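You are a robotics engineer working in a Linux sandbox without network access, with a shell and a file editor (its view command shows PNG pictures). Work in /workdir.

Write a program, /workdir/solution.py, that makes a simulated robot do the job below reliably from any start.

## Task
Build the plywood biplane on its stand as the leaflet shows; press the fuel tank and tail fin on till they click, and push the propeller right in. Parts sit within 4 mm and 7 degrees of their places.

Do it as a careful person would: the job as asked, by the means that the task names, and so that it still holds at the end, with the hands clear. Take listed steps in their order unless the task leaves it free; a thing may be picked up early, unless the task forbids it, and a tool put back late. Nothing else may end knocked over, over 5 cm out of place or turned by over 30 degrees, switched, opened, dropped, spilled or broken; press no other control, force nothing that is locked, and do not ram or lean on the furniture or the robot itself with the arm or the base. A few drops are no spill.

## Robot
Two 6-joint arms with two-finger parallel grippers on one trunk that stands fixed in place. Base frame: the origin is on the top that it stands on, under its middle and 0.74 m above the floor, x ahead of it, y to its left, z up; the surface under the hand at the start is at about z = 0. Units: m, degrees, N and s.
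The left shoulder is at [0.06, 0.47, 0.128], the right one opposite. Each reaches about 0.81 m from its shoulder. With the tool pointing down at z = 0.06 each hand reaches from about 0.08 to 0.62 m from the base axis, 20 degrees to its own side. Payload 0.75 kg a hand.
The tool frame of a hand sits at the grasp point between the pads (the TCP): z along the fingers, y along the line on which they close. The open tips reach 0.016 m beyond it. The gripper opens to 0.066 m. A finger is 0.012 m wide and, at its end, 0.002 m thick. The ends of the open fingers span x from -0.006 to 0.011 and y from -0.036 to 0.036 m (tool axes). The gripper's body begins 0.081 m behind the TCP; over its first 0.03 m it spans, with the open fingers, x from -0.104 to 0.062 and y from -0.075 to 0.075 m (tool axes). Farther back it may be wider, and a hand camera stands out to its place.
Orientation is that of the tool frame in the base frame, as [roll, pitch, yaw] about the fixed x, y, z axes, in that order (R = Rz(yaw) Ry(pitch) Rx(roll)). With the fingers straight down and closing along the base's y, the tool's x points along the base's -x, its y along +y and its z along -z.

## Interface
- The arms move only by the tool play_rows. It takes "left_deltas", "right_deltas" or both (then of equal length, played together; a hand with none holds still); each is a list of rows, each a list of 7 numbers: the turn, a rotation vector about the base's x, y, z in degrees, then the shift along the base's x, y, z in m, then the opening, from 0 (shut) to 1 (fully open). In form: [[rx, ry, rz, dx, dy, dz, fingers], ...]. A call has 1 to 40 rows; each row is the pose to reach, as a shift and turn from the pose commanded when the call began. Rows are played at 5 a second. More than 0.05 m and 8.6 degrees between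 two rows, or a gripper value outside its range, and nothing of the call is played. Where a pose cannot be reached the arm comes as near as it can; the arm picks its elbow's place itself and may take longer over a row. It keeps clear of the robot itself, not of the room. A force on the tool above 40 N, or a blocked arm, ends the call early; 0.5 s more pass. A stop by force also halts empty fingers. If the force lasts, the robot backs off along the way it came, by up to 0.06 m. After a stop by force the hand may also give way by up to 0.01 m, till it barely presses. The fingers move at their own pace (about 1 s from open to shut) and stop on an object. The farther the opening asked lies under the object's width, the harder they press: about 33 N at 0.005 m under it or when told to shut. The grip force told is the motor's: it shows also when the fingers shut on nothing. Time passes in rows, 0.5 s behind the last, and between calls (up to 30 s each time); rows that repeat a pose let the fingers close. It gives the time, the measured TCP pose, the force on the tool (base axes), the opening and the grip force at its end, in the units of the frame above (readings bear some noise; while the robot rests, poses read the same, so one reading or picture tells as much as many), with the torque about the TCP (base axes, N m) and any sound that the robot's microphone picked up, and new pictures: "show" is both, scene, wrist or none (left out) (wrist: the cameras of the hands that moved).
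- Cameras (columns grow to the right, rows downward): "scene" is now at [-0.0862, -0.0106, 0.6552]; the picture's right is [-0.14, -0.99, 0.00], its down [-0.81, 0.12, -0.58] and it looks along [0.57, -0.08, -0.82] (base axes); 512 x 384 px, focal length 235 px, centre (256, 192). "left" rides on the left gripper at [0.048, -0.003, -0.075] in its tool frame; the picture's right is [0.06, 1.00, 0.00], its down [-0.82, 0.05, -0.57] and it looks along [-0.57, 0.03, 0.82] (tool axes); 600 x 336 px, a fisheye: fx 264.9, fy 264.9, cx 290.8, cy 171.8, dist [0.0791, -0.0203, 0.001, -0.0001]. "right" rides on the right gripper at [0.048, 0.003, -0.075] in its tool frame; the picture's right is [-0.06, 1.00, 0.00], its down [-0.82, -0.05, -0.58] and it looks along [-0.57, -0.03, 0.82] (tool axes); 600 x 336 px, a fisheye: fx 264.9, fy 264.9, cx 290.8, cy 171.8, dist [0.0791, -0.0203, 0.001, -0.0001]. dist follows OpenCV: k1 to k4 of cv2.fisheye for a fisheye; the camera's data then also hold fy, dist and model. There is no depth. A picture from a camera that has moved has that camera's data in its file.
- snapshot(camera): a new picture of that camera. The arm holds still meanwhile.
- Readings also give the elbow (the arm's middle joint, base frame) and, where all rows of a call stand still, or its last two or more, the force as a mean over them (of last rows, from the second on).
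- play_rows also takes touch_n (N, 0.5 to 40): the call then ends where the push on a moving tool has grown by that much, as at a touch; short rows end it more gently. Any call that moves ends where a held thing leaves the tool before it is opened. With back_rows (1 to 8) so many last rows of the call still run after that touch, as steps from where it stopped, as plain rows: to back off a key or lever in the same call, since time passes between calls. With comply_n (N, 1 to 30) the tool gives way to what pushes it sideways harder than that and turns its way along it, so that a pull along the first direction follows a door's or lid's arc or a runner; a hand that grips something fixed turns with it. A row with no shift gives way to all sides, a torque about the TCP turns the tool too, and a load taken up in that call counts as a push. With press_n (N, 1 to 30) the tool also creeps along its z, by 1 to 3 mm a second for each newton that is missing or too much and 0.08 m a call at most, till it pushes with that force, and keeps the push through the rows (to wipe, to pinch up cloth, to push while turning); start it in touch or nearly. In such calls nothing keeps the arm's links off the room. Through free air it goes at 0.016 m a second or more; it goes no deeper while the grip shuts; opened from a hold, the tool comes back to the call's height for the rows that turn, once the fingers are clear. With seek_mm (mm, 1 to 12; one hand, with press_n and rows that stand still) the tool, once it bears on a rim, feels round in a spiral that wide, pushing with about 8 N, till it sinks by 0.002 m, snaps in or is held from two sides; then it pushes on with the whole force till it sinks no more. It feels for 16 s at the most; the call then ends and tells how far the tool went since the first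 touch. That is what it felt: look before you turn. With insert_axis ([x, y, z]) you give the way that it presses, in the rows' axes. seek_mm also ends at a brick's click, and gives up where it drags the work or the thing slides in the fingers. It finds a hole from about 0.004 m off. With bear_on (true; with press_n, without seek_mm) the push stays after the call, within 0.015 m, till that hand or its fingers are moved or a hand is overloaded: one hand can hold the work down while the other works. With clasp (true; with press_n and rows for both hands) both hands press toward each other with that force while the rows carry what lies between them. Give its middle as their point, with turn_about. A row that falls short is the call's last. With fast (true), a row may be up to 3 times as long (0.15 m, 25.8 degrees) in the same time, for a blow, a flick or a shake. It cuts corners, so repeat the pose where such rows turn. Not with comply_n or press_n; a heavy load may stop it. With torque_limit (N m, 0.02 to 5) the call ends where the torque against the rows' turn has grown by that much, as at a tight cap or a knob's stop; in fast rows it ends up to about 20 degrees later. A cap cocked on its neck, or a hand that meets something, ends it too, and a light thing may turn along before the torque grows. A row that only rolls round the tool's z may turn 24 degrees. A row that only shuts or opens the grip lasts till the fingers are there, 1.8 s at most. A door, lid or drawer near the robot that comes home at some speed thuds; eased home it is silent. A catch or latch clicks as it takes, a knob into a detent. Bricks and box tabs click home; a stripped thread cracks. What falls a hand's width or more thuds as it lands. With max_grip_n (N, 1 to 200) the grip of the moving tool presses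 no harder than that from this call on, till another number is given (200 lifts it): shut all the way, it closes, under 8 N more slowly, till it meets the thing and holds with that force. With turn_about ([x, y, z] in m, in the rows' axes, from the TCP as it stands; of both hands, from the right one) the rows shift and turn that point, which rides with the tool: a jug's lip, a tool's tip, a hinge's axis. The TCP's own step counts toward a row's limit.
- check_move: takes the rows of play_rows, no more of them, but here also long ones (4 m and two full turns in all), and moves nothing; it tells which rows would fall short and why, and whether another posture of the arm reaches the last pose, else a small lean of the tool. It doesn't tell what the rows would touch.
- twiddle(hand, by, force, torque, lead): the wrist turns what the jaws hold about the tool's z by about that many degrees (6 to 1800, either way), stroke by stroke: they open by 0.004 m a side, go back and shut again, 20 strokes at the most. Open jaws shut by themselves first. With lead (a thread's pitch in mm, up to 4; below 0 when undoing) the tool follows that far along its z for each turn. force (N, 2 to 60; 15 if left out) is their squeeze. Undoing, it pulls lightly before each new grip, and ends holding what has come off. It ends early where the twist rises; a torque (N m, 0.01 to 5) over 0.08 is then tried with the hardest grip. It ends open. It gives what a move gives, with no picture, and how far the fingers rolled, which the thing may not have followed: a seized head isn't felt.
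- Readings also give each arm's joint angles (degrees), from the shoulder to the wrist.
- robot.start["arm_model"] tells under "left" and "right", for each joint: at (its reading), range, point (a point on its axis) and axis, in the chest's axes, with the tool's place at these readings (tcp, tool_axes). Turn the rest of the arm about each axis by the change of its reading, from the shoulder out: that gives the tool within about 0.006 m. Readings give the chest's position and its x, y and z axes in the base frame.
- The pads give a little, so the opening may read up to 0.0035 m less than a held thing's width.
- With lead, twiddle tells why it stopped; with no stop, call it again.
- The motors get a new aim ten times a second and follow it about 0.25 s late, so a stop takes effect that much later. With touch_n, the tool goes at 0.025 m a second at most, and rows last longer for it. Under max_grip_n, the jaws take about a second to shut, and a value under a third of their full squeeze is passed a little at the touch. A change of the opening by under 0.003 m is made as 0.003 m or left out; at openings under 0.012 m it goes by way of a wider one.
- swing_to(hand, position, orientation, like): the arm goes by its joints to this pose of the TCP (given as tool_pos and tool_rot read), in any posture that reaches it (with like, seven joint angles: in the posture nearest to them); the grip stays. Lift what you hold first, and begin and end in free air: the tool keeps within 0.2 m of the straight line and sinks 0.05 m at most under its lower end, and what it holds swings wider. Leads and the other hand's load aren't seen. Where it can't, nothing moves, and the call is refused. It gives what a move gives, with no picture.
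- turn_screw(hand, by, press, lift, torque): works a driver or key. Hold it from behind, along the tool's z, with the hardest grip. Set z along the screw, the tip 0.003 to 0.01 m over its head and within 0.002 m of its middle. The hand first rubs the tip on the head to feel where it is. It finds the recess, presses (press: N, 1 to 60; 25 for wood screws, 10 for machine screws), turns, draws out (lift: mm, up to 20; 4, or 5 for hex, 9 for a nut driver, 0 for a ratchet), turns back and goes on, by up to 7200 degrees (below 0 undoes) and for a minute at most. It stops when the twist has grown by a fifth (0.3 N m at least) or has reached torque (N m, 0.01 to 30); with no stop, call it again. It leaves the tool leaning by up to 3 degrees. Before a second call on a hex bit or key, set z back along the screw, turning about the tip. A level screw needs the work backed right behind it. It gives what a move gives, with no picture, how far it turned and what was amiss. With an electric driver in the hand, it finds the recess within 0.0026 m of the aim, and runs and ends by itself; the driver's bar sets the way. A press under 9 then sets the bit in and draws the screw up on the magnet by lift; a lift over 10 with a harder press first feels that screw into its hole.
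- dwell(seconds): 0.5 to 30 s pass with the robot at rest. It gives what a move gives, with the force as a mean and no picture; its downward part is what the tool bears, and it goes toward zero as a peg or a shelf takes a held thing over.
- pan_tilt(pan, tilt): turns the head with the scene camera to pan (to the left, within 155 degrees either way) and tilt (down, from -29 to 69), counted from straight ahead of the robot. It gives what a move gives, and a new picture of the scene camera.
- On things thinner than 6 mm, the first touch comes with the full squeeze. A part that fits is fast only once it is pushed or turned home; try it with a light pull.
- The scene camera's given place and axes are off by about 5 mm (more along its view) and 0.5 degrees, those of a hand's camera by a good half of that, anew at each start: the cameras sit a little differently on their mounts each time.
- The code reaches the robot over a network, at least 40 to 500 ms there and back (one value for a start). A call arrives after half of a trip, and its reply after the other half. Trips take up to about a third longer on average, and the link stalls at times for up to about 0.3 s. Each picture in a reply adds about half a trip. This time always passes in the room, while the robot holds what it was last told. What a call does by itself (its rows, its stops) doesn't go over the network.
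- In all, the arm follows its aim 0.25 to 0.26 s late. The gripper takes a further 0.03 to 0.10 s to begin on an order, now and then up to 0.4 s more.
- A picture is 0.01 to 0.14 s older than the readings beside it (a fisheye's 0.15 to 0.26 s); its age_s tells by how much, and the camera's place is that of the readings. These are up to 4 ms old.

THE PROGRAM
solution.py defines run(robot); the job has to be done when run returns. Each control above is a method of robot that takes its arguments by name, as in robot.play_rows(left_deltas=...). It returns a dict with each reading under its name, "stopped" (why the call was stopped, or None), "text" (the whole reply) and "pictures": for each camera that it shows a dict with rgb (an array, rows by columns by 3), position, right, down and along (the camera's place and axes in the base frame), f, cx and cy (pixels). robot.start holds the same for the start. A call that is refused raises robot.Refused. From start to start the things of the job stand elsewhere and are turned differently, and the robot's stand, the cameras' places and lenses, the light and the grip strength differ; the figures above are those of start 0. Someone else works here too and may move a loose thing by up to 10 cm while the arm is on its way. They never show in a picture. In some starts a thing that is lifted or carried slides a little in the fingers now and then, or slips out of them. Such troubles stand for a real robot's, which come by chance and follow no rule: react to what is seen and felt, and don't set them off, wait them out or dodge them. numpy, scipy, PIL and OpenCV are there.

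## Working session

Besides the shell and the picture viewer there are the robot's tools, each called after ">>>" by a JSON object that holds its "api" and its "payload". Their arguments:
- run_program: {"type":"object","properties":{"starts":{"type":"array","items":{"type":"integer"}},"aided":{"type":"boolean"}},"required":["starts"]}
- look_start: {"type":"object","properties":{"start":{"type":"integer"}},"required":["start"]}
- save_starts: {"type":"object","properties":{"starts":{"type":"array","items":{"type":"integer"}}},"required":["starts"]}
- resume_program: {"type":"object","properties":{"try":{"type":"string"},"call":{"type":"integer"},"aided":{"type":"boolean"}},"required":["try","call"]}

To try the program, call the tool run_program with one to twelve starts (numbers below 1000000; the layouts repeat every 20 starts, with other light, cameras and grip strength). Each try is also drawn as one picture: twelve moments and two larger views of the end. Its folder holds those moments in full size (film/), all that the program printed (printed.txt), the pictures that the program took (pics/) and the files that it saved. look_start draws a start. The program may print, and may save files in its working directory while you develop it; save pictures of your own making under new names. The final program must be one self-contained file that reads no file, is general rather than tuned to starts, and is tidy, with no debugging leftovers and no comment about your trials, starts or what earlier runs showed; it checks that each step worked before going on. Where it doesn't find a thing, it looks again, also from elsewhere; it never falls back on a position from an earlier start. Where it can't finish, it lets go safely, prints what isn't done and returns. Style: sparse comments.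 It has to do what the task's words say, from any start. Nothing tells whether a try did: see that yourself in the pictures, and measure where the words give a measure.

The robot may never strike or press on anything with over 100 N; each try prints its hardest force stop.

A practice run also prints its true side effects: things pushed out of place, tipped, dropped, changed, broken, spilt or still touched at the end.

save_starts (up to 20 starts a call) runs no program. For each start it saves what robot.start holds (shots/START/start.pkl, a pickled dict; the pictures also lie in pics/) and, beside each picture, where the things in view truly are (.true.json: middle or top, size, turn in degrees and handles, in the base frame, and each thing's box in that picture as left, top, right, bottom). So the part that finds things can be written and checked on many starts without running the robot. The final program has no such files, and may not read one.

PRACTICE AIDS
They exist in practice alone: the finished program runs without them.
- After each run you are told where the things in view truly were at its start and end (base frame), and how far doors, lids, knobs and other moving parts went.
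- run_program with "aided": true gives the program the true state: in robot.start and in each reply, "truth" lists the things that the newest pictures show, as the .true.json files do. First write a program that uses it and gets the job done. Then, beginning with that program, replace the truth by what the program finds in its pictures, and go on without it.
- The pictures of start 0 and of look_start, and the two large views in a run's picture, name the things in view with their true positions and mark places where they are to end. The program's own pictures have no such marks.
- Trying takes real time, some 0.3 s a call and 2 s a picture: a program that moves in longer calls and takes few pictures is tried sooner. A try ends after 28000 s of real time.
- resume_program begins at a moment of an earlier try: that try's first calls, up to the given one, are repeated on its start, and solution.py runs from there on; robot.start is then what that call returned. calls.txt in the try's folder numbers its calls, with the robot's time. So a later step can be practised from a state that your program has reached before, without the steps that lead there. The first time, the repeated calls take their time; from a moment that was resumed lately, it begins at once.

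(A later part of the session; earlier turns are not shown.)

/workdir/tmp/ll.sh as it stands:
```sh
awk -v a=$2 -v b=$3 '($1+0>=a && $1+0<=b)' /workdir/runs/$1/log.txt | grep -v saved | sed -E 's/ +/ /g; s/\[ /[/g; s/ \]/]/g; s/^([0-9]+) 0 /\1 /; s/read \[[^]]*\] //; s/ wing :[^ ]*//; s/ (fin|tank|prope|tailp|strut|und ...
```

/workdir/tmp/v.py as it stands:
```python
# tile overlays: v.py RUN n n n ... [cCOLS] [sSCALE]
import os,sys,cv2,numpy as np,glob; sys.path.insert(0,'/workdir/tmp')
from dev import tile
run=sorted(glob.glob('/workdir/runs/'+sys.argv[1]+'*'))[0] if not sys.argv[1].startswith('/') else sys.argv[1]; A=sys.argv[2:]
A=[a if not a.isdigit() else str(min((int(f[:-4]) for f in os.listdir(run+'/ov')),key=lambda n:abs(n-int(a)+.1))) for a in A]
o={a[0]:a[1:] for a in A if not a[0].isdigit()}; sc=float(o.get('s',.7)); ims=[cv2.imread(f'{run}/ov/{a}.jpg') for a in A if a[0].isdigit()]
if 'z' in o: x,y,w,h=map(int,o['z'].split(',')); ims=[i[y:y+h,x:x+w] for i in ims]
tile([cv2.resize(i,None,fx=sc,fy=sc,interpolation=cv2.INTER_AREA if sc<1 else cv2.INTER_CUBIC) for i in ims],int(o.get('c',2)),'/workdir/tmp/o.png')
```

>>> {"api": "run_program", "payload": {"starts": [241,242,244,245,246,248,249,250,253,255,256,259]}}

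```text
start 241: the program ran to its end; ended at 1060 s after 433 calls; force stops 0; side effects: none; picture: runs/046_start241/film.png
truly, at the start (base frame, m): biplane stand middle [0.328, 0.07, 0.041], turned -101.0 degrees; undercarriage middle [0.294, -0.165, 0.04], turned -83.0 degrees; lower wing middle [0.33, 0.356, 0.028], turned -94.0 degrees; fuselage middle [0.167, -0.164, 0.035], turned -166.0 degrees; wing strut middle [0.307, -0.246, 0.036], turned -83.0 degrees; wing strut middle [0.312, -0.284, 0.036], turned -83.0 degrees; upper wing middle [0.403, 0.35, 0.028], turned -94.0 degrees; tailplane middle [0.265, 0.433, 0.028], turned -94.0 degrees; propeller middle [0.333, -0.318, 0.043], turned 7.0 degrees; fuel tank middle [0.194, 0.308, 0.007], turned 14.0 degrees; tail fin middle [0.17, 0.223, 0.006], turned -116.0 degrees; fuselage parts board middle [0.351, -0.224, 0.025], turned -83.0 degrees; wing parts board middle [0.335, 0.355, 0.013], turned -94.0 degrees; biplane leaflet middle [0.602, 0.048, 0.133], turned -93.0 degrees
truly, at the end (base frame, m): biplane stand middle [0.325, 0.066, 0.041], turned -100.0 degrees; undercarriage middle [0.299, 0.07, 0.043], turned -100.0 degrees; lower wing middle [0.299, 0.07, 0.063], turned -100.0 degrees; fuselage middle [0.327, 0.066, 0.101], turned -99.0 degrees; wing strut middle [0.286, -0.007, 0.092], turned -100.0 degrees; wing strut middle [0.313, 0.147, 0.092], turned -100.0 degrees; upper wing middle [0.299, 0.07, 0.121], turned -100.0 degrees; tailplane middle [0.395, 0.056, 0.095], turned -98.0 degrees; propeller middle [0.25, 0.078, 0.086], turned -99.0 degrees; fuel tank middle [0.299, 0.07, 0.131], turned 81.0 degrees; tail fin middle [0.397, 0.055, 0.12], turned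 -99.0 degrees; wing parts board middle [0.335, 0.355, 0.013], turned -94.0 degrees; fuselage parts board middle [0.349, -0.225, 0.025], turned -82.0 degrees; biplane leaflet middle [0.602, 0.048, 0.133], turned -93.0 degrees
done 10

start 242: the program ran to its end; ended at 1031 s after 495 calls; force stops 0; side effects: none; picture: runs/046_start242/film.png
truly, at the start (base frame, m): biplane stand middle [0.299, 0.051, 0.041], turned 159.0 degrees; undercarriage middle [0.118, -0.034, 0.036], turned -122.0 degrees; lower wing middle [0.281, 0.391, 0.028], turned -93.0 degrees; fuselage middle [0.322, -0.239, 0.051], turned -178.0 degrees; wing strut middle [0.225, -0.273, 0.036], turned -88.0 degrees; wing strut middle [0.226, -0.311, 0.036], turned -88.0 degrees; upper wing middle [0.354, 0.388, 0.028], turned -93.0 degrees; tailplane middle [0.213, 0.467, 0.028], turned -93.0 degrees; propeller middle [0.243, -0.347, 0.043], turned 2.0 degrees; fuel tank middle [0.168, 0.298, 0.015], turned -94.0 degrees; tail fin middle [0.166, 0.157, 0.006], turned 32.0 degrees; biplane leaflet middle [0.524, 0.098, 0.133], turned -93.0 degrees; wing parts board middle [0.286, 0.391, 0.013], turned -93.0 degrees; fuselage parts board middle [0.27, -0.256, 0.025], turned -88.0 degrees
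truly, at the end (base frame, m): biplane stand middle [0.299, 0.05, 0.041], turned 159.0 degrees; undercarriage middle [0.308, 0.075, 0.043], turned 159.0 degrees; lower wing middle [0.308, 0.075, 0.063], turned -20.0 degrees; fuselage middle [0.298, 0.048, 0.101], turned 159.0 degrees; wing strut middle [0.235, 0.101, 0.092], turned -20.0 degrees; wing strut middle [0.381, 0.048, 0.092], turned -20.0 degrees; upper wing middle [0.308, 0.075, 0.121], turned -20.0 degrees; tailplane middle [0.274, -0.016, 0.095], turned 160.0 degrees; propeller middle [0.325, 0.121, 0.086], turned 159.0 degrees; fuel tank middle [0.308, 0.075, 0.131], turned -21.0 degrees; tail fin middle [0.273, -0.017, 0.12], turned 159.0 degrees; wing parts board middle [0.286, 0.391, 0.013], turned -93.0 degrees; fuselage parts board middle [0.27, -0.256, 0.025], turned -88.0 degrees; biplane leaflet middle [0.524, 0.098, 0.133], turned -93.0 degrees
done 10

start 244: the program ran to its end; ended at 951 s after 461 calls; force stops 0; side effects: none; picture: runs/046_start244/film.png
truly, at the start (base frame, m): biplane stand middle [0.248, -0.054, 0.041], turned -91.0 degrees; undercarriage middle [0.252, -0.292, 0.04], turned -86.0 degrees; lower wing middle [0.291, 0.18, 0.028], turned -86.0 degrees; fuselage middle [0.251, -0.171, 0.035], turned -72.0 degrees; wing strut middle [0.26, -0.374, 0.036], turned -86.0 degrees; wing strut middle [0.262, -0.412, 0.036], turned -86.0 degrees; upper wing middle [0.364, 0.185, 0.028], turned -86.0 degrees; tailplane middle [0.216, 0.248, 0.028], turned -86.0 degrees; propeller middle [0.281, -0.447, 0.043], turned 4.0 degrees; fuel tank middle [0.222, 0.154, 0.023], turned 4.0 degrees; tail fin middle [0.127, 0.126, 0.006], turned -52.0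 degrees; biplane leaflet middle [0.568, -0.005, 0.133], turned -89.0 degrees; wing parts board middle [0.296, 0.181, 0.013], turned -86.0 degrees; fuselage parts board middle [0.304, -0.355, 0.025], turned -86.0 degrees
truly, at the end (base frame, m): biplane stand middle [0.248, -0.055, 0.041], turned -91.0 degrees; lower wing middle [0.222, -0.055, 0.063], turned -89.0 degrees; fuselage middle [0.251, -0.055, 0.101], turned -89.0 degrees; wing strut middle [0.223, -0.133, 0.092], turned -89.0 degrees; wing strut middle [0.22, 0.023, 0.092], turned -89.0 degrees; upper wing middle [0.222, -0.055, 0.121], turned -89.0 degrees; tailplane middle [0.319, -0.054, 0.095], turned -90.0 degrees; propeller middle [0.172, -0.055, 0.086], turned -91.0 degrees; fuel tank middle [0.222, -0.055, 0.131], turned -89.0 degrees; tail fin middle [0.32, -0.054, 0.12], turned -89.0 degrees; fuselage parts board middle [0.304, -0.355, 0.025], turned -86.0 degrees; wing parts board middle [0.296, 0.181, 0.013], turned -86.0 degrees; biplane leaflet middle [0.568, -0.005, 0.133], turned -89.0 degrees
done 10

start 245: the program ran to its end; ended at 1084 s after 490 calls; force stops 0; side effects: none; picture: runs/046_start245/film.png
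truly, at the start (base frame, m): biplane stand middle [0.318, -0.022, 0.041], turned 159.0 degrees; undercarriage middle [0.301, -0.227, 0.04], turned -95.0 degrees; lower wing middle [0.341, 0.3, 0.028], turned -91.0 degrees; fuselage middle [0.396, -0.286, 0.051], turned 175.0 degrees; wing strut middle [0.296, -0.308, 0.036], turned -95.0 degrees; wing strut middle [0.292, -0.346, 0.036], turned -95.0 degrees; upper wing middle [0.414, 0.298, 0.028], turned -91.0 degrees; tailplane middle [0.271, 0.374, 0.028], turned -91.0 degrees; propeller middle [0.305, -0.384, 0.043], turned -5.0 degrees; fuel tank middle [0.274, 0.211, 0.023], turned -106.0 degrees; tail fin middle [0.362, 0.132, 0.006], turned -140.0 degrees; fuselage parts board middle [0.343, -0.297, 0.025], turned -95.0 degrees; wing parts board middle [0.346, 0.3, 0.013], turned -91.0 degrees; biplane leaflet middle [0.585, 0.051, 0.133], turned -86.0 degrees
truly, at the end (base frame, m): biplane stand middle [0.315, -0.026, 0.041], turned 160.0 degrees; undercarriage middle [0.324, -0.002, 0.043], turned -20.0 degrees; lower wing middle [0.324, -0.001, 0.063], turned -19.0 degrees; fuselage middle [0.314, -0.028, 0.101], turned 160.0 degrees; wing strut middle [0.25, 0.024, 0.092], turned -19.0 degrees; wing strut middle [0.398, -0.027, 0.092], turned -19.0 degrees; upper wing middle [0.324, -0.002, 0.121], turned -19.0 degrees; tailplane middle [0.292, -0.093, 0.095], turned 161.0 degrees; propeller middle [0.34, 0.045, 0.086], turned 161.0 degrees; fuel tank middle [0.324, -0.001, 0.131], turned 161.0 degrees; tail fin middle [0.291, -0.094, 0.12], turned 161.0 degrees; fuselage parts board middle [0.34, -0.297, 0.025], turned -95.0 degrees; wing parts board middle [0.346, 0.3, 0.013], turned -91.0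 degrees; biplane leaflet middle [0.585, 0.051, 0.133], turned -86.0 degrees
done 10

start 246: the program ran to its end; ended at 1574 s after 591 calls; force stops 0; side effects: none; picture: runs/046_start246/film.png
truly, at the start (base frame, m): biplane stand middle [0.301, 0.059, 0.041], turned -69.0 degrees; undercarriage middle [0.055, -0.098, 0.036], turned 94.0 degrees; lower wing middle [0.332, 0.326, 0.028], turned -94.0 degrees; fuselage middle [0.372, -0.19, 0.051], turned -164.0 degrees; wing strut middle [0.286, -0.246, 0.036], turned -74.0 degrees; wing strut middle [0.296, -0.283, 0.036], turned -74.0 degrees; upper wing middle [0.405, 0.321, 0.028], turned -94.0 degrees; tailplane middle [0.266, 0.402, 0.028], turned -94.0 degrees; propeller middle [0.321, -0.314, 0.043], turned 16.0 degrees; fuel tank middle [0.189, 0.376, 0.007], turned 151.0 degrees; tail fin middle [0.196, 0.222, 0.009], turned -152.0 degrees; wing parts board middle [0.337, 0.325, 0.013], turned -94.0 degrees; fuselage parts board middle [0.326, -0.219, 0.025], turned -74.0 degrees; biplane leaflet middle [0.598, 0.067, 0.133], turned -95.0 degrees
truly, at the end (base frame, m): biplane stand middle [0.299, 0.056, 0.041], turned -69.0 degrees; undercarriage middle [0.275, 0.046, 0.043], turned -69.0 degrees; lower wing middle [0.275, 0.046, 0.063], turned 111.0 degrees; fuselage middle [0.302, 0.057, 0.101], turned -69.0 degrees; wing strut middle [0.303, -0.027, 0.092], turned -70.0 degrees; wing strut middle [0.248, 0.119, 0.092], turned -69.0 degrees; upper wing middle [0.275, 0.046, 0.121], turned -69.0 degrees; tailplane middle [0.366, 0.082, 0.095], turned -69.0 degrees; propeller middle [0.229, 0.028, 0.086], turned -68.0 degrees; fuel tank middle [0.275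, 0.046, 0.131], turned -69.0 degrees; tail fin middle [0.367, 0.082, 0.12], turned -69.0 degrees; wing parts board middle [0.337, 0.325, 0.013], turned -94.0 degrees; fuselage parts board middle [0.325, -0.219, 0.025], turned -75.0 degrees; biplane leaflet middle [0.598, 0.067, 0.133], turned -95.0 degrees
done 10

start 248: the program ran to its end; ended at 1131 s after 513 calls; force stops 0; side effects: none; picture: runs/046_start248/film.png
truly, at the start (base frame, m): biplane stand middle [0.333, -0.012, 0.041], turned -83.0 degrees; undercarriage middle [0.124, -0.224, 0.036], turned -71.0 degrees; lower wing middle [0.318, 0.302, 0.028], turned -94.0 degrees; fuselage middle [0.16, -0.117, 0.035], turned 93.0 degrees; wing strut middle [0.279, -0.296, 0.036], turned -87.0 degrees; wing strut middle [0.281, -0.334, 0.036], turned -87.0 degrees; upper wing middle [0.391, 0.297, 0.028], turned -94.0 degrees; tailplane middle [0.253, 0.38, 0.028], turned -94.0 degrees; propeller middle [0.299, -0.37, 0.043], turned 3.0 degrees; fuel tank middle [0.277, 0.158, 0.01], turned 87.0 degrees; tail fin middle [0.158, 0.111, 0.006], turned 142.0 degrees; fuselage parts board middle [0.324, -0.278, 0.025], turned -87.0 degrees; wing parts board middle [0.323, 0.302, 0.013], turned -94.0 degrees; biplane leaflet middle [0.584, -0.013, 0.133], turned -80.0 degrees
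truly, at the end (base frame, m): biplane stand middle [0.333, -0.015, 0.041], turned -82.0 degrees; undercarriage middle [0.307, -0.018, 0.043], turned -82.0 degrees; lower wing middle [0.307, -0.018, 0.063], turned -83.0 degrees; fuselage middle [0.336, -0.014, 0.101], turned -81.0 degrees; wing strut middle [0.317, -0.096, 0.092], turned -82.0 degrees; wing strut middle [0.297, 0.059, 0.092], turned -83.0 degrees; upper wing middle [0.307, -0.018, 0.121], turned -82.0 degrees; tailplane middle [0.403, -0.003, 0.095], turned -81.0 degrees; propeller middle [0.258, -0.026, 0.086], turned -82.0 degrees; fuel tank middle [0.307, -0.019, 0.131], turned 100.0 degrees; tail fin middle [0.405, -0.003, 0.12], turned -81.0 degrees; wing parts board middle [0.323, 0.302, 0.013], turned -94.0 degrees; fuselage parts board middle [0.323, -0.278, 0.025], turned -87.0 degrees; biplane leaflet middle [0.584, -0.013, 0.133], turned -80.0 degrees
done 10

start 249: the program ran to its end; ended at 1075 s after 474 calls; force stops 0; side effects: none; picture: runs/046_start249/film.png
truly, at the start (base frame, m): biplane stand middle [0.295, -0.093, 0.041], turned -166.0 degrees; undercarriage middle [0.28, -0.281, 0.04], turned -93.0 degrees; lower wing middle [0.274, 0.274, 0.028], turned -66.0 degrees; fuselage middle [0.377, -0.336, 0.051], turned 177.0 degrees; wing strut middle [0.278, -0.363, 0.036], turned -93.0 degrees; wing strut middle [0.276, -0.401, 0.036], turned -93.0 degrees; upper wing middle [0.34, 0.304, 0.028], turned -66.0 degrees; tailplane middle [0.179, 0.311, 0.028], turned -66.0 degrees; propeller middle [0.29, -0.438, 0.043], turned -3.0 degrees; fuel tank middle [0.359, 0.067, 0.007], turned 67.0 degrees; tail fin middle [0.242, 0.053, 0.006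], turned 68.0 degrees; fuselage parts board middle [0.325, -0.349, 0.025], turned -93.0 degrees; wing parts board middle [0.278, 0.276, 0.013], turned -66.0 degrees; biplane leaflet middle [0.59, -0.081, 0.133], turned -86.0 degrees
truly, at the end (base frame, m): biplane stand middle [0.295, -0.093, 0.041], turned -166.0 degrees; undercarriage middle [0.289, -0.068, 0.043], turned 14.0 degrees; lower wing middle [0.289, -0.068, 0.063], turned -167.0 degrees; fuselage middle [0.296, -0.096, 0.101], turned -167.0 degrees; wing strut middle [0.213, -0.086, 0.092], turned 13.0 degrees; wing strut middle [0.365, -0.05, 0.092], turned -167.0 degrees; upper wing middle [0.29, -0.068, 0.121], turned 14.0 degrees; tailplane middle [0.312, -0.162, 0.095], turned -167.0 degrees; propeller middle [0.278, -0.019, 0.086], turned -166.0 degrees; fuel tank middle [0.289, -0.068, 0.131], turned 13.0 degrees; tail fin middle [0.312, -0.164, 0.12], turned -167.0 degrees; fuselage parts board middle [0.324, -0.349, 0.025], turned -93.0 degrees; wing parts board middle [0.278, 0.276, 0.013], turned -66.0 degrees; biplane leaflet middle [0.591, -0.08, 0.133], turned -86.0 degrees
done 10

start 250: the program ran to its end; ended at 1274 s after 544 calls; force stops 0; side effects: none; picture: runs/046_start250/film.png
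truly, at the start (base frame, m): biplane stand middle [0.301, -0.08, 0.041], turned -122.0 degrees; undercarriage middle [0.302, -0.284, 0.04], turned -91.0 degrees; lower wing middle [0.327, 0.207, 0.028], turned -95.0 degrees; fuselage middle [0.358, -0.539, 0.035], turned -101.0 degrees; wing strut middle [0.302, -0.366, 0.036], turned -91.0 degrees; wing strut middle [0.301, -0.404, 0.036], turned -91.0 degrees; upper wing middle [0.4, 0.201, 0.028], turned -95.0 degrees; tailplane middle [0.262, 0.284, 0.028], turned -95.0 degrees; propeller middle [0.316, -0.441, 0.043], turned -1.0 degrees; fuel tank middle [0.161, 0.301, 0.007], turned 143.0 degrees; tail fin middle [0.177, 0.168, 0.006], turned 131.0 degrees; wing parts board middle [0.332, 0.207, 0.013], turned -95.0 degrees; biplane leaflet middle [0.576, -0.014, 0.133], turned -89.0 degrees; fuselage parts board middle [0.348, -0.351, 0.025], turned -91.0 degrees
truly, at the end (base frame, m): biplane stand middle [0.3, -0.081, 0.041], turned -121.0 degrees; undercarriage middle [0.278, -0.067, 0.043], turned 59.0 degrees; lower wing middle [0.278, -0.067, 0.063], turned -122.0 degrees; fuselage middle [0.303, -0.082, 0.101], turned -121.0 degrees; wing strut middle [0.237, -0.133, 0.092], turned 58.0 degrees; wing strut middle [0.319, -0.001, 0.092], turned -122.0 degrees; upper wing middle [0.278, -0.067, 0.121], turned -122.0 degrees; tailplane middle [0.361, -0.117, 0.095], turned -121.0 degrees; propeller middle [0.236, -0.041, 0.086], turned -122.0 degrees; fuel tank middle [0.278, -0.067, 0.131], turned -121.0 degrees; tail fin middle [0.362, -0.118, 0.12], turned -121.0 degrees; fuselage parts board middle [0.347, -0.352, 0.025], turned -91.0 degrees; wing parts board middle [0.332, 0.207, 0.013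], turned -95.0 degrees; biplane leaflet middle [0.576, -0.014, 0.133], turned -89.0 degrees
done 10

start 253: the program ran to its end; ended at 1238 s after 497 calls; force stops 0; side effects: none; picture: runs/046_start253/film.png
truly, at the start (base frame, m): biplane stand middle [0.297, -0.028, 0.041], turned 56.0 degrees; undercarriage middle [0.091, -0.233, 0.036], turned -2.0 degrees; lower wing middle [0.275, 0.259, 0.028], turned -84.0 degrees; fuselage middle [0.295, -0.169, 0.035], turned 88.0 degrees; wing strut middle [0.258, -0.365, 0.036], turned -85.0 degrees; wing strut middle [0.262, -0.403, 0.036], turned -85.0 degrees; upper wing middle [0.347, 0.266, 0.028], turned -84.0 degrees; tailplane middle [0.197, 0.323, 0.028], turned -84.0 degrees; propeller middle [0.281, -0.438, 0.043], turned 5.0 degrees; fuel tank middle [0.131, 0.131, 0.007], turned -84.0 degrees; tail fin middle [0.276, 0.114, 0.006], turned 35.0 degrees; wing parts board middle [0.28, 0.259, 0.013], turned -84.0 degrees; biplane leaflet middle [0.562, -0.054, 0.133], turned -92.0 degrees; fuselage parts board middle [0.303, -0.345, 0.025], turned -85.0 degrees
truly, at the end (base frame, m): biplane stand middle [0.297, -0.028, 0.041], turned 56.0 degrees; undercarriage middle [0.318, -0.042, 0.043], turned 56.0 degrees; lower wing middle [0.318, -0.042, 0.063], turned -124.0 degrees; fuselage middle [0.295, -0.026, 0.101], turned 54.0 degrees; wing strut middle [0.362, 0.022, 0.092], turned -124.0 degrees; wing strut middle [0.275, -0.107, 0.092], turned -124.0 degrees; upper wing middle [0.318, -0.042, 0.121], turned -124.0 degrees; tailplane middle [0.24, 0.015, 0.095], turned 54.0 degrees; propeller middle [0.358, -0.072, 0.086], turned 55.0 degrees; fuel tank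 middle [0.318, -0.042, 0.131], turned -126.0 degrees; tail fin middle [0.238, 0.015, 0.12], turned 54.0 degrees; fuselage parts board middle [0.302, -0.345, 0.025], turned -85.0 degrees; wing parts board middle [0.279, 0.265, 0.013], turned -85.0 degrees; biplane leaflet middle [0.562, -0.054, 0.133], turned -92.0 degrees
done 10

start 255: the program ran to its end; ended at 1157 s after 529 calls; force stops 0; side effects: none; picture: runs/046_start255/film.png
truly, at the start (base frame, m): biplane stand middle [0.286, -0.029, 0.041], turned -94.0 degrees; undercarriage middle [0.248, -0.239, 0.04], turned -98.0 degrees; lower wing middle [0.264, 0.243, 0.028], turned -85.0 degrees; fuselage middle [0.34, -0.304, 0.051], turned 172.0 degrees; wing strut middle [0.239, -0.321, 0.036], turned -98.0 degrees; wing strut middle [0.233, -0.358, 0.036], turned -98.0 degrees; upper wing middle [0.336, 0.249, 0.028], turned -85.0 degrees; tailplane middle [0.186, 0.307, 0.028], turned -85.0 degrees; propeller middle [0.244, -0.397, 0.043], turned -8.0 degrees; fuel tank middle [0.159, 0.171, 0.018], turned 98.0 degrees; tail fin middle [0.261, 0.086, 0.006], turned -31.0 degrees; fuselage parts board middle [0.286, -0.311, 0.025], turned -98.0 degrees; biplane leaflet middle [0.539, 0.001, 0.133], turned -96.0 degrees; wing parts board middle [0.269, 0.243, 0.013], turned -85.0 degrees
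truly, at the end (base frame, m): biplane stand middle [0.285, -0.031, 0.041], turned -93.0 degrees; undercarriage middle [0.259, -0.03, 0.043], turned -93.0 degrees; lower wing middle [0.259, -0.03, 0.063], turned -93.0 degrees; fuselage middle [0.288, -0.032, 0.101], turned -95.0 degrees; wing strut middle [0.254, -0.107, 0.092], turned -94.0 degrees; wing strut middle [0.264, 0.048, 0.092], turned -94.0 degrees; upper wing middle [0.259, -0.03, 0.121], turned -94.0 degrees; tailplane middle [0.356, -0.038, 0.095], turned -94.0 degrees; propeller middle [0.21, -0.026, 0.086], turned -96.0 degrees; fuel tank middle [0.259, -0.03, 0.131], turned -94.0 degrees; tail fin middle [0.357, -0.038, 0.12], turned -94.0 degrees; fuselage parts board middle [0.286, -0.311, 0.025], turned -98.0 degrees; wing parts board middle [0.269, 0.243, 0.013], turned -85.0 degrees; biplane leaflet middle [0.539, 0.001, 0.133], turned -96.0 degrees
done 10

start 256: the program ran to its end; ended at 1260 s after 494 calls; force stops 0; side effects: none; picture: runs/046_start256/film.png
truly, at the start (base frame, m): biplane stand middle [0.324, 0.061, 0.041], turned -117.0 degrees; undercarriage middle [0.277, -0.122, 0.04], turned -94.0 degrees; lower wing middle [0.297, 0.391, 0.028], turned -79.0 degrees; fuselage middle [0.373, -0.179, 0.051], turned 176.0 degrees; wing strut middle [0.273, -0.204, 0.036], turned -94.0 degrees; wing strut middle [0.271, -0.242, 0.036], turned -94.0 degrees; upper wing middle [0.369, 0.405, 0.028], turned -79.0 degrees; tailplane middle [0.214, 0.448, 0.028], turned -79.0 degrees; propeller middle [0.284, -0.279, 0.043], turned -4.0 degrees; fuel tank middle [0.232, 0.356, 0.023], turned 11.0 degrees; tail fin middle [0.283, 0.232, 0.006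], turned -81.0 degrees; fuselage parts board middle [0.32, -0.191, 0.025], turned -94.0 degrees; wing parts board middle [0.302, 0.392, 0.013], turned -79.0 degrees; biplane leaflet middle [0.602, 0.09, 0.133], turned -88.0 degrees
truly, at the end (base frame, m): biplane stand middle [0.323, 0.059, 0.041], turned -116.0 degrees; undercarriage middle [0.299, 0.071, 0.043], turned -116.0 degrees; lower wing middle [0.299, 0.071, 0.063], turned -115.0 degrees; fuselage middle [0.325, 0.058, 0.101], turned -116.0 degrees; wing strut middle [0.266, 0.0, 0.092], turned 65.0 degrees; wing strut middle [0.333, 0.141, 0.092], turned -115.0 degrees; upper wing middle [0.299, 0.07, 0.121], turned -115.0 degrees; tailplane middle [0.387, 0.028, 0.095], turned -116.0 degrees; propeller middle [0.255, 0.092, 0.086], turned -117.0 degrees; fuel tank middle [0.299, 0.071, 0.131], turned 64.0 degrees; tail fin middle [0.388, 0.028, 0.12], turned -116.0 degrees; wing parts board middle [0.302, 0.393, 0.013], turned -79.0 degrees; fuselage parts board middle [0.32, -0.19, 0.025], turned -94.0 degrees; biplane leaflet middle [0.602, 0.09, 0.133], turned -88.0 degrees
done 10

start 259: the program ran to its end; ended at 1148 s after 491 calls; force stops 0; side effects: none; picture: runs/046_start259/film.png
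truly, at the start (base frame, m): biplane stand middle [0.278, -0.049, 0.041], turned 89.0 degrees; undercarriage middle [0.116, -0.16, 0.036], turned 63.0 degrees; lower wing middle [0.27, 0.259, 0.028], turned -58.0 degrees; fuselage middle [0.177, -0.342, 0.035], turned -178.0 degrees; wing strut middle [0.29, -0.36, 0.036], turned -88.0 degrees; wing strut middle [0.291, -0.398, 0.036], turned -88.0 degrees; upper wing middle [0.332, 0.298, 0.028], turned -58.0 degrees; tailplane middle [0.172, 0.282, 0.028], turned -58.0 degrees; propeller middle [0.308, -0.434, 0.043], turned 2.0 degrees; fuel tank middle [0.214, 0.152, 0.016], turned 87.0 degrees; tail fin middle [0.208, 0.118, 0.006], turned 121.0 degrees; fuselage parts board middle [0.336, -0.343, 0.025], turned -88.0 degrees; wing parts board middle [0.274, 0.261, 0.013], turned -58.0 degrees; biplane leaflet middle [0.616, -0.034, 0.133], turned -88.0 degrees
truly, at the end (base frame, m): biplane stand middle [0.279, -0.05, 0.041], turned 88.0 degrees; undercarriage middle [0.304, -0.051, 0.043], turned -92.0 degrees; lower wing middle [0.305, -0.051, 0.063], turned 88.0 degrees; fuselage middle [0.276, -0.049, 0.101], turned 88.0 degrees; wing strut middle [0.308, 0.027, 0.092], turned -92.0 degrees; wing strut middle [0.301, -0.129, 0.092], turned -92.0 degrees; upper wing middle [0.304, -0.051, 0.121], turned -92.0 degrees; tailplane middle [0.208, -0.046, 0.095], turned 88.0 degrees; propeller middle [0.354, -0.053, 0.086], turned 88.0 degrees; fuel tank middle [0.304, -0.05, 0.131], turned 88.0 degrees; tail fin middle [0.206, -0.046, 0.12], turned 88.0 degrees; fuselage parts board middle [0.335, -0.343, 0.025], turned -88.0 degrees; wing parts board middle [0.274, 0.261, 0.013], turned -58.0 degrees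; biplane leaflet middle [0.616, -0.034, 0.133], turned -88.0 degrees
done 10
```

```bash
cd /workdir; for r in runs/046_*; do echo "== $r"; grep -E 'TROUBLE| > |!!' $r/log.txt | grep -v 'heard: snap$' | awk '$1>45' | cut -c1-110; grep -E 'DONE prop' $r/log.txt | sed 's/.*clicks/clicks/';  grep END $r/log.txt | tr -s ' '; grep -E 'plan' $r/log.txt | awk '{for(i=4;i<=6;i++) if ($i+0>19||$i=="inf") print "   COST",$0}' | cut -c1-120; done
```

```text
== runs/046_start241
102 0  > withdraw lower wing 
113 0  > withdraw lower wing 
124 0  > withdraw lower wing 
137 0  > withdraw lower wing 
clicks 2
433 1060 END 10 un[0.3 0.1 0.1] lo[0.6 0.2 0.1] fu[-0.2 0. 0.2] st[0.4 0.2 0.3] st[ 0.6 0. -0.1] up[0.5 0.2 0. ] ta[ 0.7 -0.1 0.3] ta[-2.2 0. 0.2] fi[-1.9 -0.2 0.8] pr[ 1.9 -0.6 -0.3]
   COST 332 792  took tailplane w 32.8 [ 0.4  0.  -0.1  0.2 -0.1  0.1]
== runs/046_start242
103 0  > withdraw lower wing 
366 0  > withdraw fin 
clicks 2
495 1031 END 10 un[ 0.2 0.1 -0. ] lo[ 0. 0.4 -0.3] fu[ 0.3 -0.1 -0.1] st[ 0.2 1.7 -0.8] st[ 0.3 -0.8 -0.3] up[ 0.3 0.1 -0.2] ta[ 0.3 -0.1 0.1] ta[-0. -0.2 0.3] fi[ 0.2 -0.1 0.6] pr[ 0.7 -0.6 -0.2]
   COST 315 629  took tailplane w 32.8 [-0.1  0.3  1.3 -0.1  0.1 -0.1]
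== runs/046_start244
169 0  > withdraw strut 
clicks 2
461 950 END 10 un[-0.2 -0. -0.2] lo[-0.1 0.1 -0.5] fu[-0.6 -0.1 0.2] st[ 0.1 1.8 -0.7] st[-0. -2.3 -0.2] up[-0. -0.3 0.1] ta[-0. -0.2 0.3] ta[-1.9 -0.2 0.3] fi[-2. -0.1 0.6] pr[ 0.8 -0.6 -0.1]
   COST 305 606  took tailplane w 32.6 [-0.5 -0.   0.5  0.3 -0.2  0. ]
== runs/046_start245
257 0  > withdraw tank 
372 0  > withdraw fin 
387 0  > withdraw fin 
468 0  > centre fin 52
clicks 2
490 1084 END 10 un[-0.1 -0.2 -0.2] lo[ 0.1 0.1 -0.2] fu[0.1 0.1 0. ] st[-0.1 1. -0.2] st[ 0.5 -0.7 -0.2] up[ 0.3 0.5 -0.1] ta[0.2 0.2 0.2] ta[-0.4 0. 0.4] fi[-0.1 0.1 0.7] pr[ 0.6 -0.4 -0.2]
   COST 291 610  took tailplane w 32.7 [ 0.5  0.   0.6  0.2 -0.1  0. ]
== runs/046_start246
81 0  > move_aside fin
94 0  > put_down left
112 320   !! play_rows stopped in row 6 (left hand): the held thing left the tool; the commanded pose is now t
112 320  TROUBLE a move ended early: stopped in row 6 (left hand): the held thing left the tool; the commanded
112 320  > recover lower wing
113 322  > search lower wing
298 0  > press upper wing (6,)
310 0  TROUBLE the upper wing is not home
310 0  > recover upper wing
360 0  > move_aside tank
360 0  > put_down left
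413 1082   !! play_rows stopped in row 7 (left hand): the held thing left the tool; the commanded pose is now 
413 1082  TROUBLE a move ended early: stopped in row 7 (left hand): the held thing left the tool; the commande
413 1082  > recover tailplane
414 1084  > search tailplane
462 1219   !! play_rows right hand out of reach, approached as far as the arm can: row 19 (row 19: the arm can
462 1219  TROUBLE a move ended early: out of reach
462 1219  > recover fin
494 0  TROUBLE the fin is not where it should be
494 0  > recover fin
496 1323  > look_over
499 0  > put_down left
clicks 2
591 1574 END 10 un[ 0.1 0. -0.1] lo[ 0.2 0.1 -0.2] fu[ 0.1 -0.1 0.1] st[ 0.6 -1. -0.3] st[0.2 0.6 0.1] up[ 0.3 -0.1 -0.1] ta[ 0.2 -0.1 0.2] ta[0.2 0.1 0.4] fi[ 0.3 -0.1 0.8] pr[ 0.1 -0.6 -0.4]
   COST 94 0  plan fin inf  []
   COST 94 0  plan fin inf  []
   COST 360 0  plan tank inf  []
   COST 410 1075  took tailplane w 32.9 [ 0.4 -0.   1.2  0.  -0.1 -0.1]
   COST 430 1128  took tailplane w 32.9 [ 0.   0.  -0.8  0.1 -0.   0.1]
== runs/046_start248
299 0  > withdraw tank 
318 0  > withdraw tank 
clicks 2
513 1130 END 10 un[ 0.3 0.1 -0. ] lo[ 0.1 0.3 -0.3] fu[-0.3 0. -0.1] st[-0.1 -0.4 -0.3] st[ 0. 0.7 -0.7] up[ 0.2 0.3 -0.2] ta[0.3 0.1 0.1] ta[-1.5 0. 0. ] fi[-1.7 -0.1 0.4] pr[ 1.6 -0.4 -0.7]
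   COST 354 754  took tailplane w 32.9 [-0.7 -0.   0.1  0.2  0.1  0. ]
   COST 382 822  took tailplane w 32.9 [ 0.5 -0.   0.8  0.  -0.   0. ]
== runs/046_start249
291 0  > withdraw tank 
451 0  > centre fin 52
clicks 2
474 1075 END 10 un[-0.1 0.2 -0. ] lo[-0.1 0.5 -0.1] fu[-0.3 0.2 0. ] st[-0.1 0.3 -0.2] st[0. 0.7 0.2] up[-0.4 0.4 -0. ] ta[-0.3 0.4 0.6] ta[-0.1 0.3 0.2] fi[-0.2 0.1 0.3] pr[-0.6 -0.3 -0.1]
   COST 319 703  took tailplane w 32.8 [-0.3 -0.   1.2  0.2 -0.1 -0.1]
== runs/046_start250
102 0  > withdraw lower wing 
117 0  > withdraw lower wing 
303 0  > withdraw tank 
341 765   !! play_rows stopped in row 38 (left hand): the held thing left the tool; the commanded pose is now 
341 765  TROUBLE a move ended early: stopped in row 38 (left hand): the held thing left the tool; the commande
341 765  > recover tailplane
342 767  > search tailplane
clicks 2
544 1274 END 10 un[-0.1 0.1 0. ] lo[-0.1 0.2 -0. ] fu[-0.2 -0. 0.1] st[-0. -1. -0.3] st[-0.3 1.3 -0.1] up[-0.1 0.2 -0.1] ta[-0.2 -0. 0.2] ta[-0.4 -0.2 0.3] fi[-0.2 -0.2 0.5] pr[-0.3 -0.6 -0.3]
   COST 338 752  took tailplane w 32.9 [ 0.1 -0.   1.2  0.  -0.3  0.1]
   COST 360 813  took tailplane w 32.9 [-0.2 -0.  -1.5 -0.1  0.1  0.2]
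== runs/046_start253
78 0  > move_aside fin
81 0  > drag fin
111 0  > put_down left
268 0  > withdraw upper wing 
clicks 2
497 1237 END 10 un[-0.2 0.1 -0.3] lo[-0.1 0.2 -0.3] fu[ 0.3 0. -0.1] st[-0.4 0.1 0.1] st[ 0.1 -0.3 -0.4] up[-0.3 0.1 -0.4] ta[-0.4 -0.1 -0. ] ta[ 2.2 -0.1 0.1] fi[ 2. -0.2 0.5] pr[-1.9 -0.4 -0.5]
   COST 337 808  took tailplane w 33.1 [ 0.9 -0.   0.1  0.1 -0.3 -0.1]
   COST 427 0  plan propeller 31.2  [('right', 6, [35.0, -9.0, 13.0], [-0.2, -0.0, -1.0]), ('left', 6, [-19.0, -8.0, 10.
== runs/046_start255
67 0  > move_aside fin
81 0  > put_down left
113 0  > withdraw lower wing 
149 0  TROUBLE the undercarriage is not where it should be
149 0  > recover fuselage
150 313  > look_over
155 0  TROUBLE the undercarriage is not where it should be
155 0  > recover fuselage
156 333  > look_over
163 0  TROUBLE the undercarriage is not where it should be
163 0  > recover fuselage
165 359  > look_over
168 0  > put_down right
175 0  > drag fuselage
402 0  TROUBLE the tailplane is not where it should be
402 0  > recover tailplane
403 864  > look_over
clicks 2
529 1157 END 10 un[ 0.1 0.1 -0.1] lo[-0. 0. -0.1] fu[ 0.6 -0.1 0.1] st[-0.3 -0.3 -0.1] st[-0.2 0.2 -0.3] up[-0.5 0.1 0. ] ta[-0.1 -0.2 0.5] ta[2.5 0.1 0.2] fi[ 2.1 -0.2 0.6] pr[-1.1 -0.6 -0.3]
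   COST 380 812  took tailplane w 33.0 [-0.4 -0.   1.   0.2 -0.1  0.1]
   COST 416 904  took tailplane w 33.0 [ 1.   0.   1.4 -0.   0.1 -0. ]
== runs/046_start256
82 195   !! play_rows stopped in row 10 (left hand): the held thing left the tool; the commanded pose is now t
82 195  TROUBLE a move ended early: stopped in row 10 (left hand): the held thing left the tool; the commanded
82 195  > recover lower wing
83 197  > search lower wing
365 0  > move_aside fin
365 0  > put_down left
clicks 2
494 1260 END 10 un[ 0.2 0.1 -0.2] lo[ 0.2 -0. -0.2] fu[ 0.1 -0.1 0. ] st[ 0.1 1.3 -0.2] st[ 0.3 -1.7 -0.1] up[ 0.6 -0.1 -0.1] ta[ 0.4 -0.2 0.2] ta[-0.6 -0.1 0.3] fi[-0.4 -0.3 0.7] pr[ 0.7 -0.7 -0.5]
   COST 300 726  took tailplane w 32.7 [-0.5  0.   0.2 -0.1 -0.3 -0. ]
   COST 329 808  took tailplane w 32.7 [-0.4  0.   0.5  0.   0.1  0. ]
   COST 354 0  plan fin inf  []
   COST 365 0  plan fin inf  []
   COST 365 0  plan fin inf  []
   COST 365 0  plan fin inf  []
   COST 365 0  plan fin inf  []
   COST 365 0  plan fin inf  []
   COST 365 0  plan fin inf  []
   COST 365 0  plan fin inf  []
   COST 365 0  plan fin inf  []
== runs/046_start259
255 0  > press upper wing (6,)
268 0  TROUBLE the upper wing is not home
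268 0  > recover upper wing
341 0  > press tank (12, 19, 26)
clicks 2
491 1148 END 10 un[ 0. 0.1 -0.2] lo[-0.2 0.1 -0.2] fu[0.1 0.1 0.1] st[-0. -0.1 -0.1] st[-0.4 0.2 -0.4] up[-0.3 0.4 -0.1] ta[-0.1 0.1 0.2] ta[ 0.7 -0. 0.1] fi[ 0.3 -0.1 0.6] pr[-0.5 -0.6 -0.1]
   COST 366 844  took tailplane w 32.8 [ 0.6 -0.   0.   0.1 -0.1 -0.1]
```

```bash
cd /workdir; W=190 bash tmp/ll.sh 046_start255 136 170; W=190 bash tmp/ll.sh 046_start255 392 406; python3 tmp/v.py 046_start255 149 155 163 402 c2 s0.7
```

```text
137 look stand:1.00/56 fusel:1.00/115 lower:0.35/20 *fusel:0.95/314
137 plan fuselage 0.5 [('right', 18, [0.0, -29.0, 24.0], [0.0, 0.0, -1.0])]
140 look *stand:0.96/87 fusel:1.00/114 *fusel:0.90/146
142 look *stand:1.00/76 fusel:1.00/107 *fusel:0.85/186
145 303 took fuselage w 17.6 [-0. -0.2 0.1 -0.1 -0.1 0.]
147 look *stand:0.97/60 fusel:1.00/99 *fusel:0.84/226
147 plan fuselage 0.5 [('right', 18, [0.0, -29.0, 24.0], [0.0, 0.0, -1.0])]
149 look *stand:0.91/35 fusel:0.99/107 *under:0.00/0 lower:0.39/210 *fusel:0.86/229 upper:0.58/58
149 TROUBLE the undercarriage is not where it should be
149 > recover fuselage
150 313 > look_over
152 322 look stand:0.95/52 fusel:0.99/69 lower:0.89/49 fusel:0.90/62 upper:0.89/63
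153 look stand:0.97/92 fusel:1.00/77 *fusel:0.93/230
153 plan fuselage 0.5 [('right', 18, [0.0, -29.0, 24.0], [0.0, 0.0, -1.0])]
155 look *stand:0.89/35 fusel:0.98/114 *under:0.00/0 lower:0.29/213 *fusel:0.86/227 upper:0.59/53
155 TROUBLE the undercarriage is not where it should be
155 > recover fuselage
156 333 > look_over
158 342 look stand:0.98/51 fusel:0.99/69 lower:0.96/39 fusel:0.87/62 upper:0.89/62
159 look stand:0.97/91 fusel:1.00/76 *fusel:0.94/230
159 plan fuselage 0.5 [('right', 18, [0.0, -29.0, 24.0], [0.0, 0.0, -1.0])]
161 look *stand:0.90/34 fusel:0.98/114 *under:0.00/0 lower:0.50/215 *fusel:0.85/225 upper:0.59/51
161 stage [-2.6 -2.6 14. 1. 0. 0. 0.] seen [-0.8 -2.4 36.3] rot [-0. -0. -0.5] S [283.8 -30.]
163 look *stand:0.89/32 fusel:0.91/113 *under:0.00/0 lower:0.25/220 *fusel:0.78/231 upper:0.50/37
163 TROUBLE the undercarriage is not where it should be
163 > recover fuselage
165 359 > look_over
167 368 look stand:0.96/50 fusel:0.99/69 lower:0.98/41 fusel:0.88/61 upper:0.91/62
168 look stand:0.97/91 fusel:1.00/78 *fusel:0.93/231
168 > put_down right
168 plan fuselage 0.3 [('right', 18, [0.0, -29.0, 24.0], [0.0, 0.0, -1.0])]
168 plan fuselage 0.3 [('right', 18, [0.0, -29.0, 24.0], [0.0, 0.0, -1.0])]
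168 plan fuselage 0.4 [('right', 18, [0.0, -29.0, 24.0], [0.0, 0.0, -1.0])]
168 plan fuselage 0.4 [('right', 18, [0.0, -29.0, 24.0], [0.0, 0.0, -1.0])]
168 plan fuselage 0.2 [('right', 18, [0.0, -29.0, 24.0], [0.0, 0.0, -1.0])]
168 plan fuselage 0.2 [('right', 18, [0.0, -29.0, 24.0], [0.0, 0.0, -1.0])]
168 plan fuselage 0.2 [('right', 18, [0.0, -29.0, 24.0], [0.0, 0.0, -1.0])]
168 plan fuselage 0.2 [('right', 18, [0.0, -29.0, 24.0], [0.0, 0.0, -1.0])]
168 plan fuselage 1.6 [('right', 18, [0.0, -29.0, 24.0], [0.0, 0.5, -0.9])]
168 plan fuselage 1.6 [('right', 18, [0.0, -29.0, 24.0], [0.0, 0.5, -0.9])]
392 838 took tailplane w 5.3 [0.3 -0.4 -0. -0.1 0.1 0.1]
397 look upper:0.98/45 *tailp:0.69/79
397 plan tailplane 7.2 [('right', 6, [28.0, 9.0, 3.0], [-1.0, -0.3, 0.0]), ('left', 34, [0.0, 0.0, 5.0], [0.3, 0.0, -1.0])]
399 look *stand:0.00/0 fusel:0.87/20 upper:0.91/25 *tailp:0.65/78
402 look fusel:0.85/33 *tailp:0.39/127
402 TROUBLE the tailplane is not where it should be
402 > recover tailplane
403 864 > look_over
406 880 look stand:1.00/30 fusel:0.96/70 lower:0.92/30 fusel:0.80/29 upper:0.83/68
```

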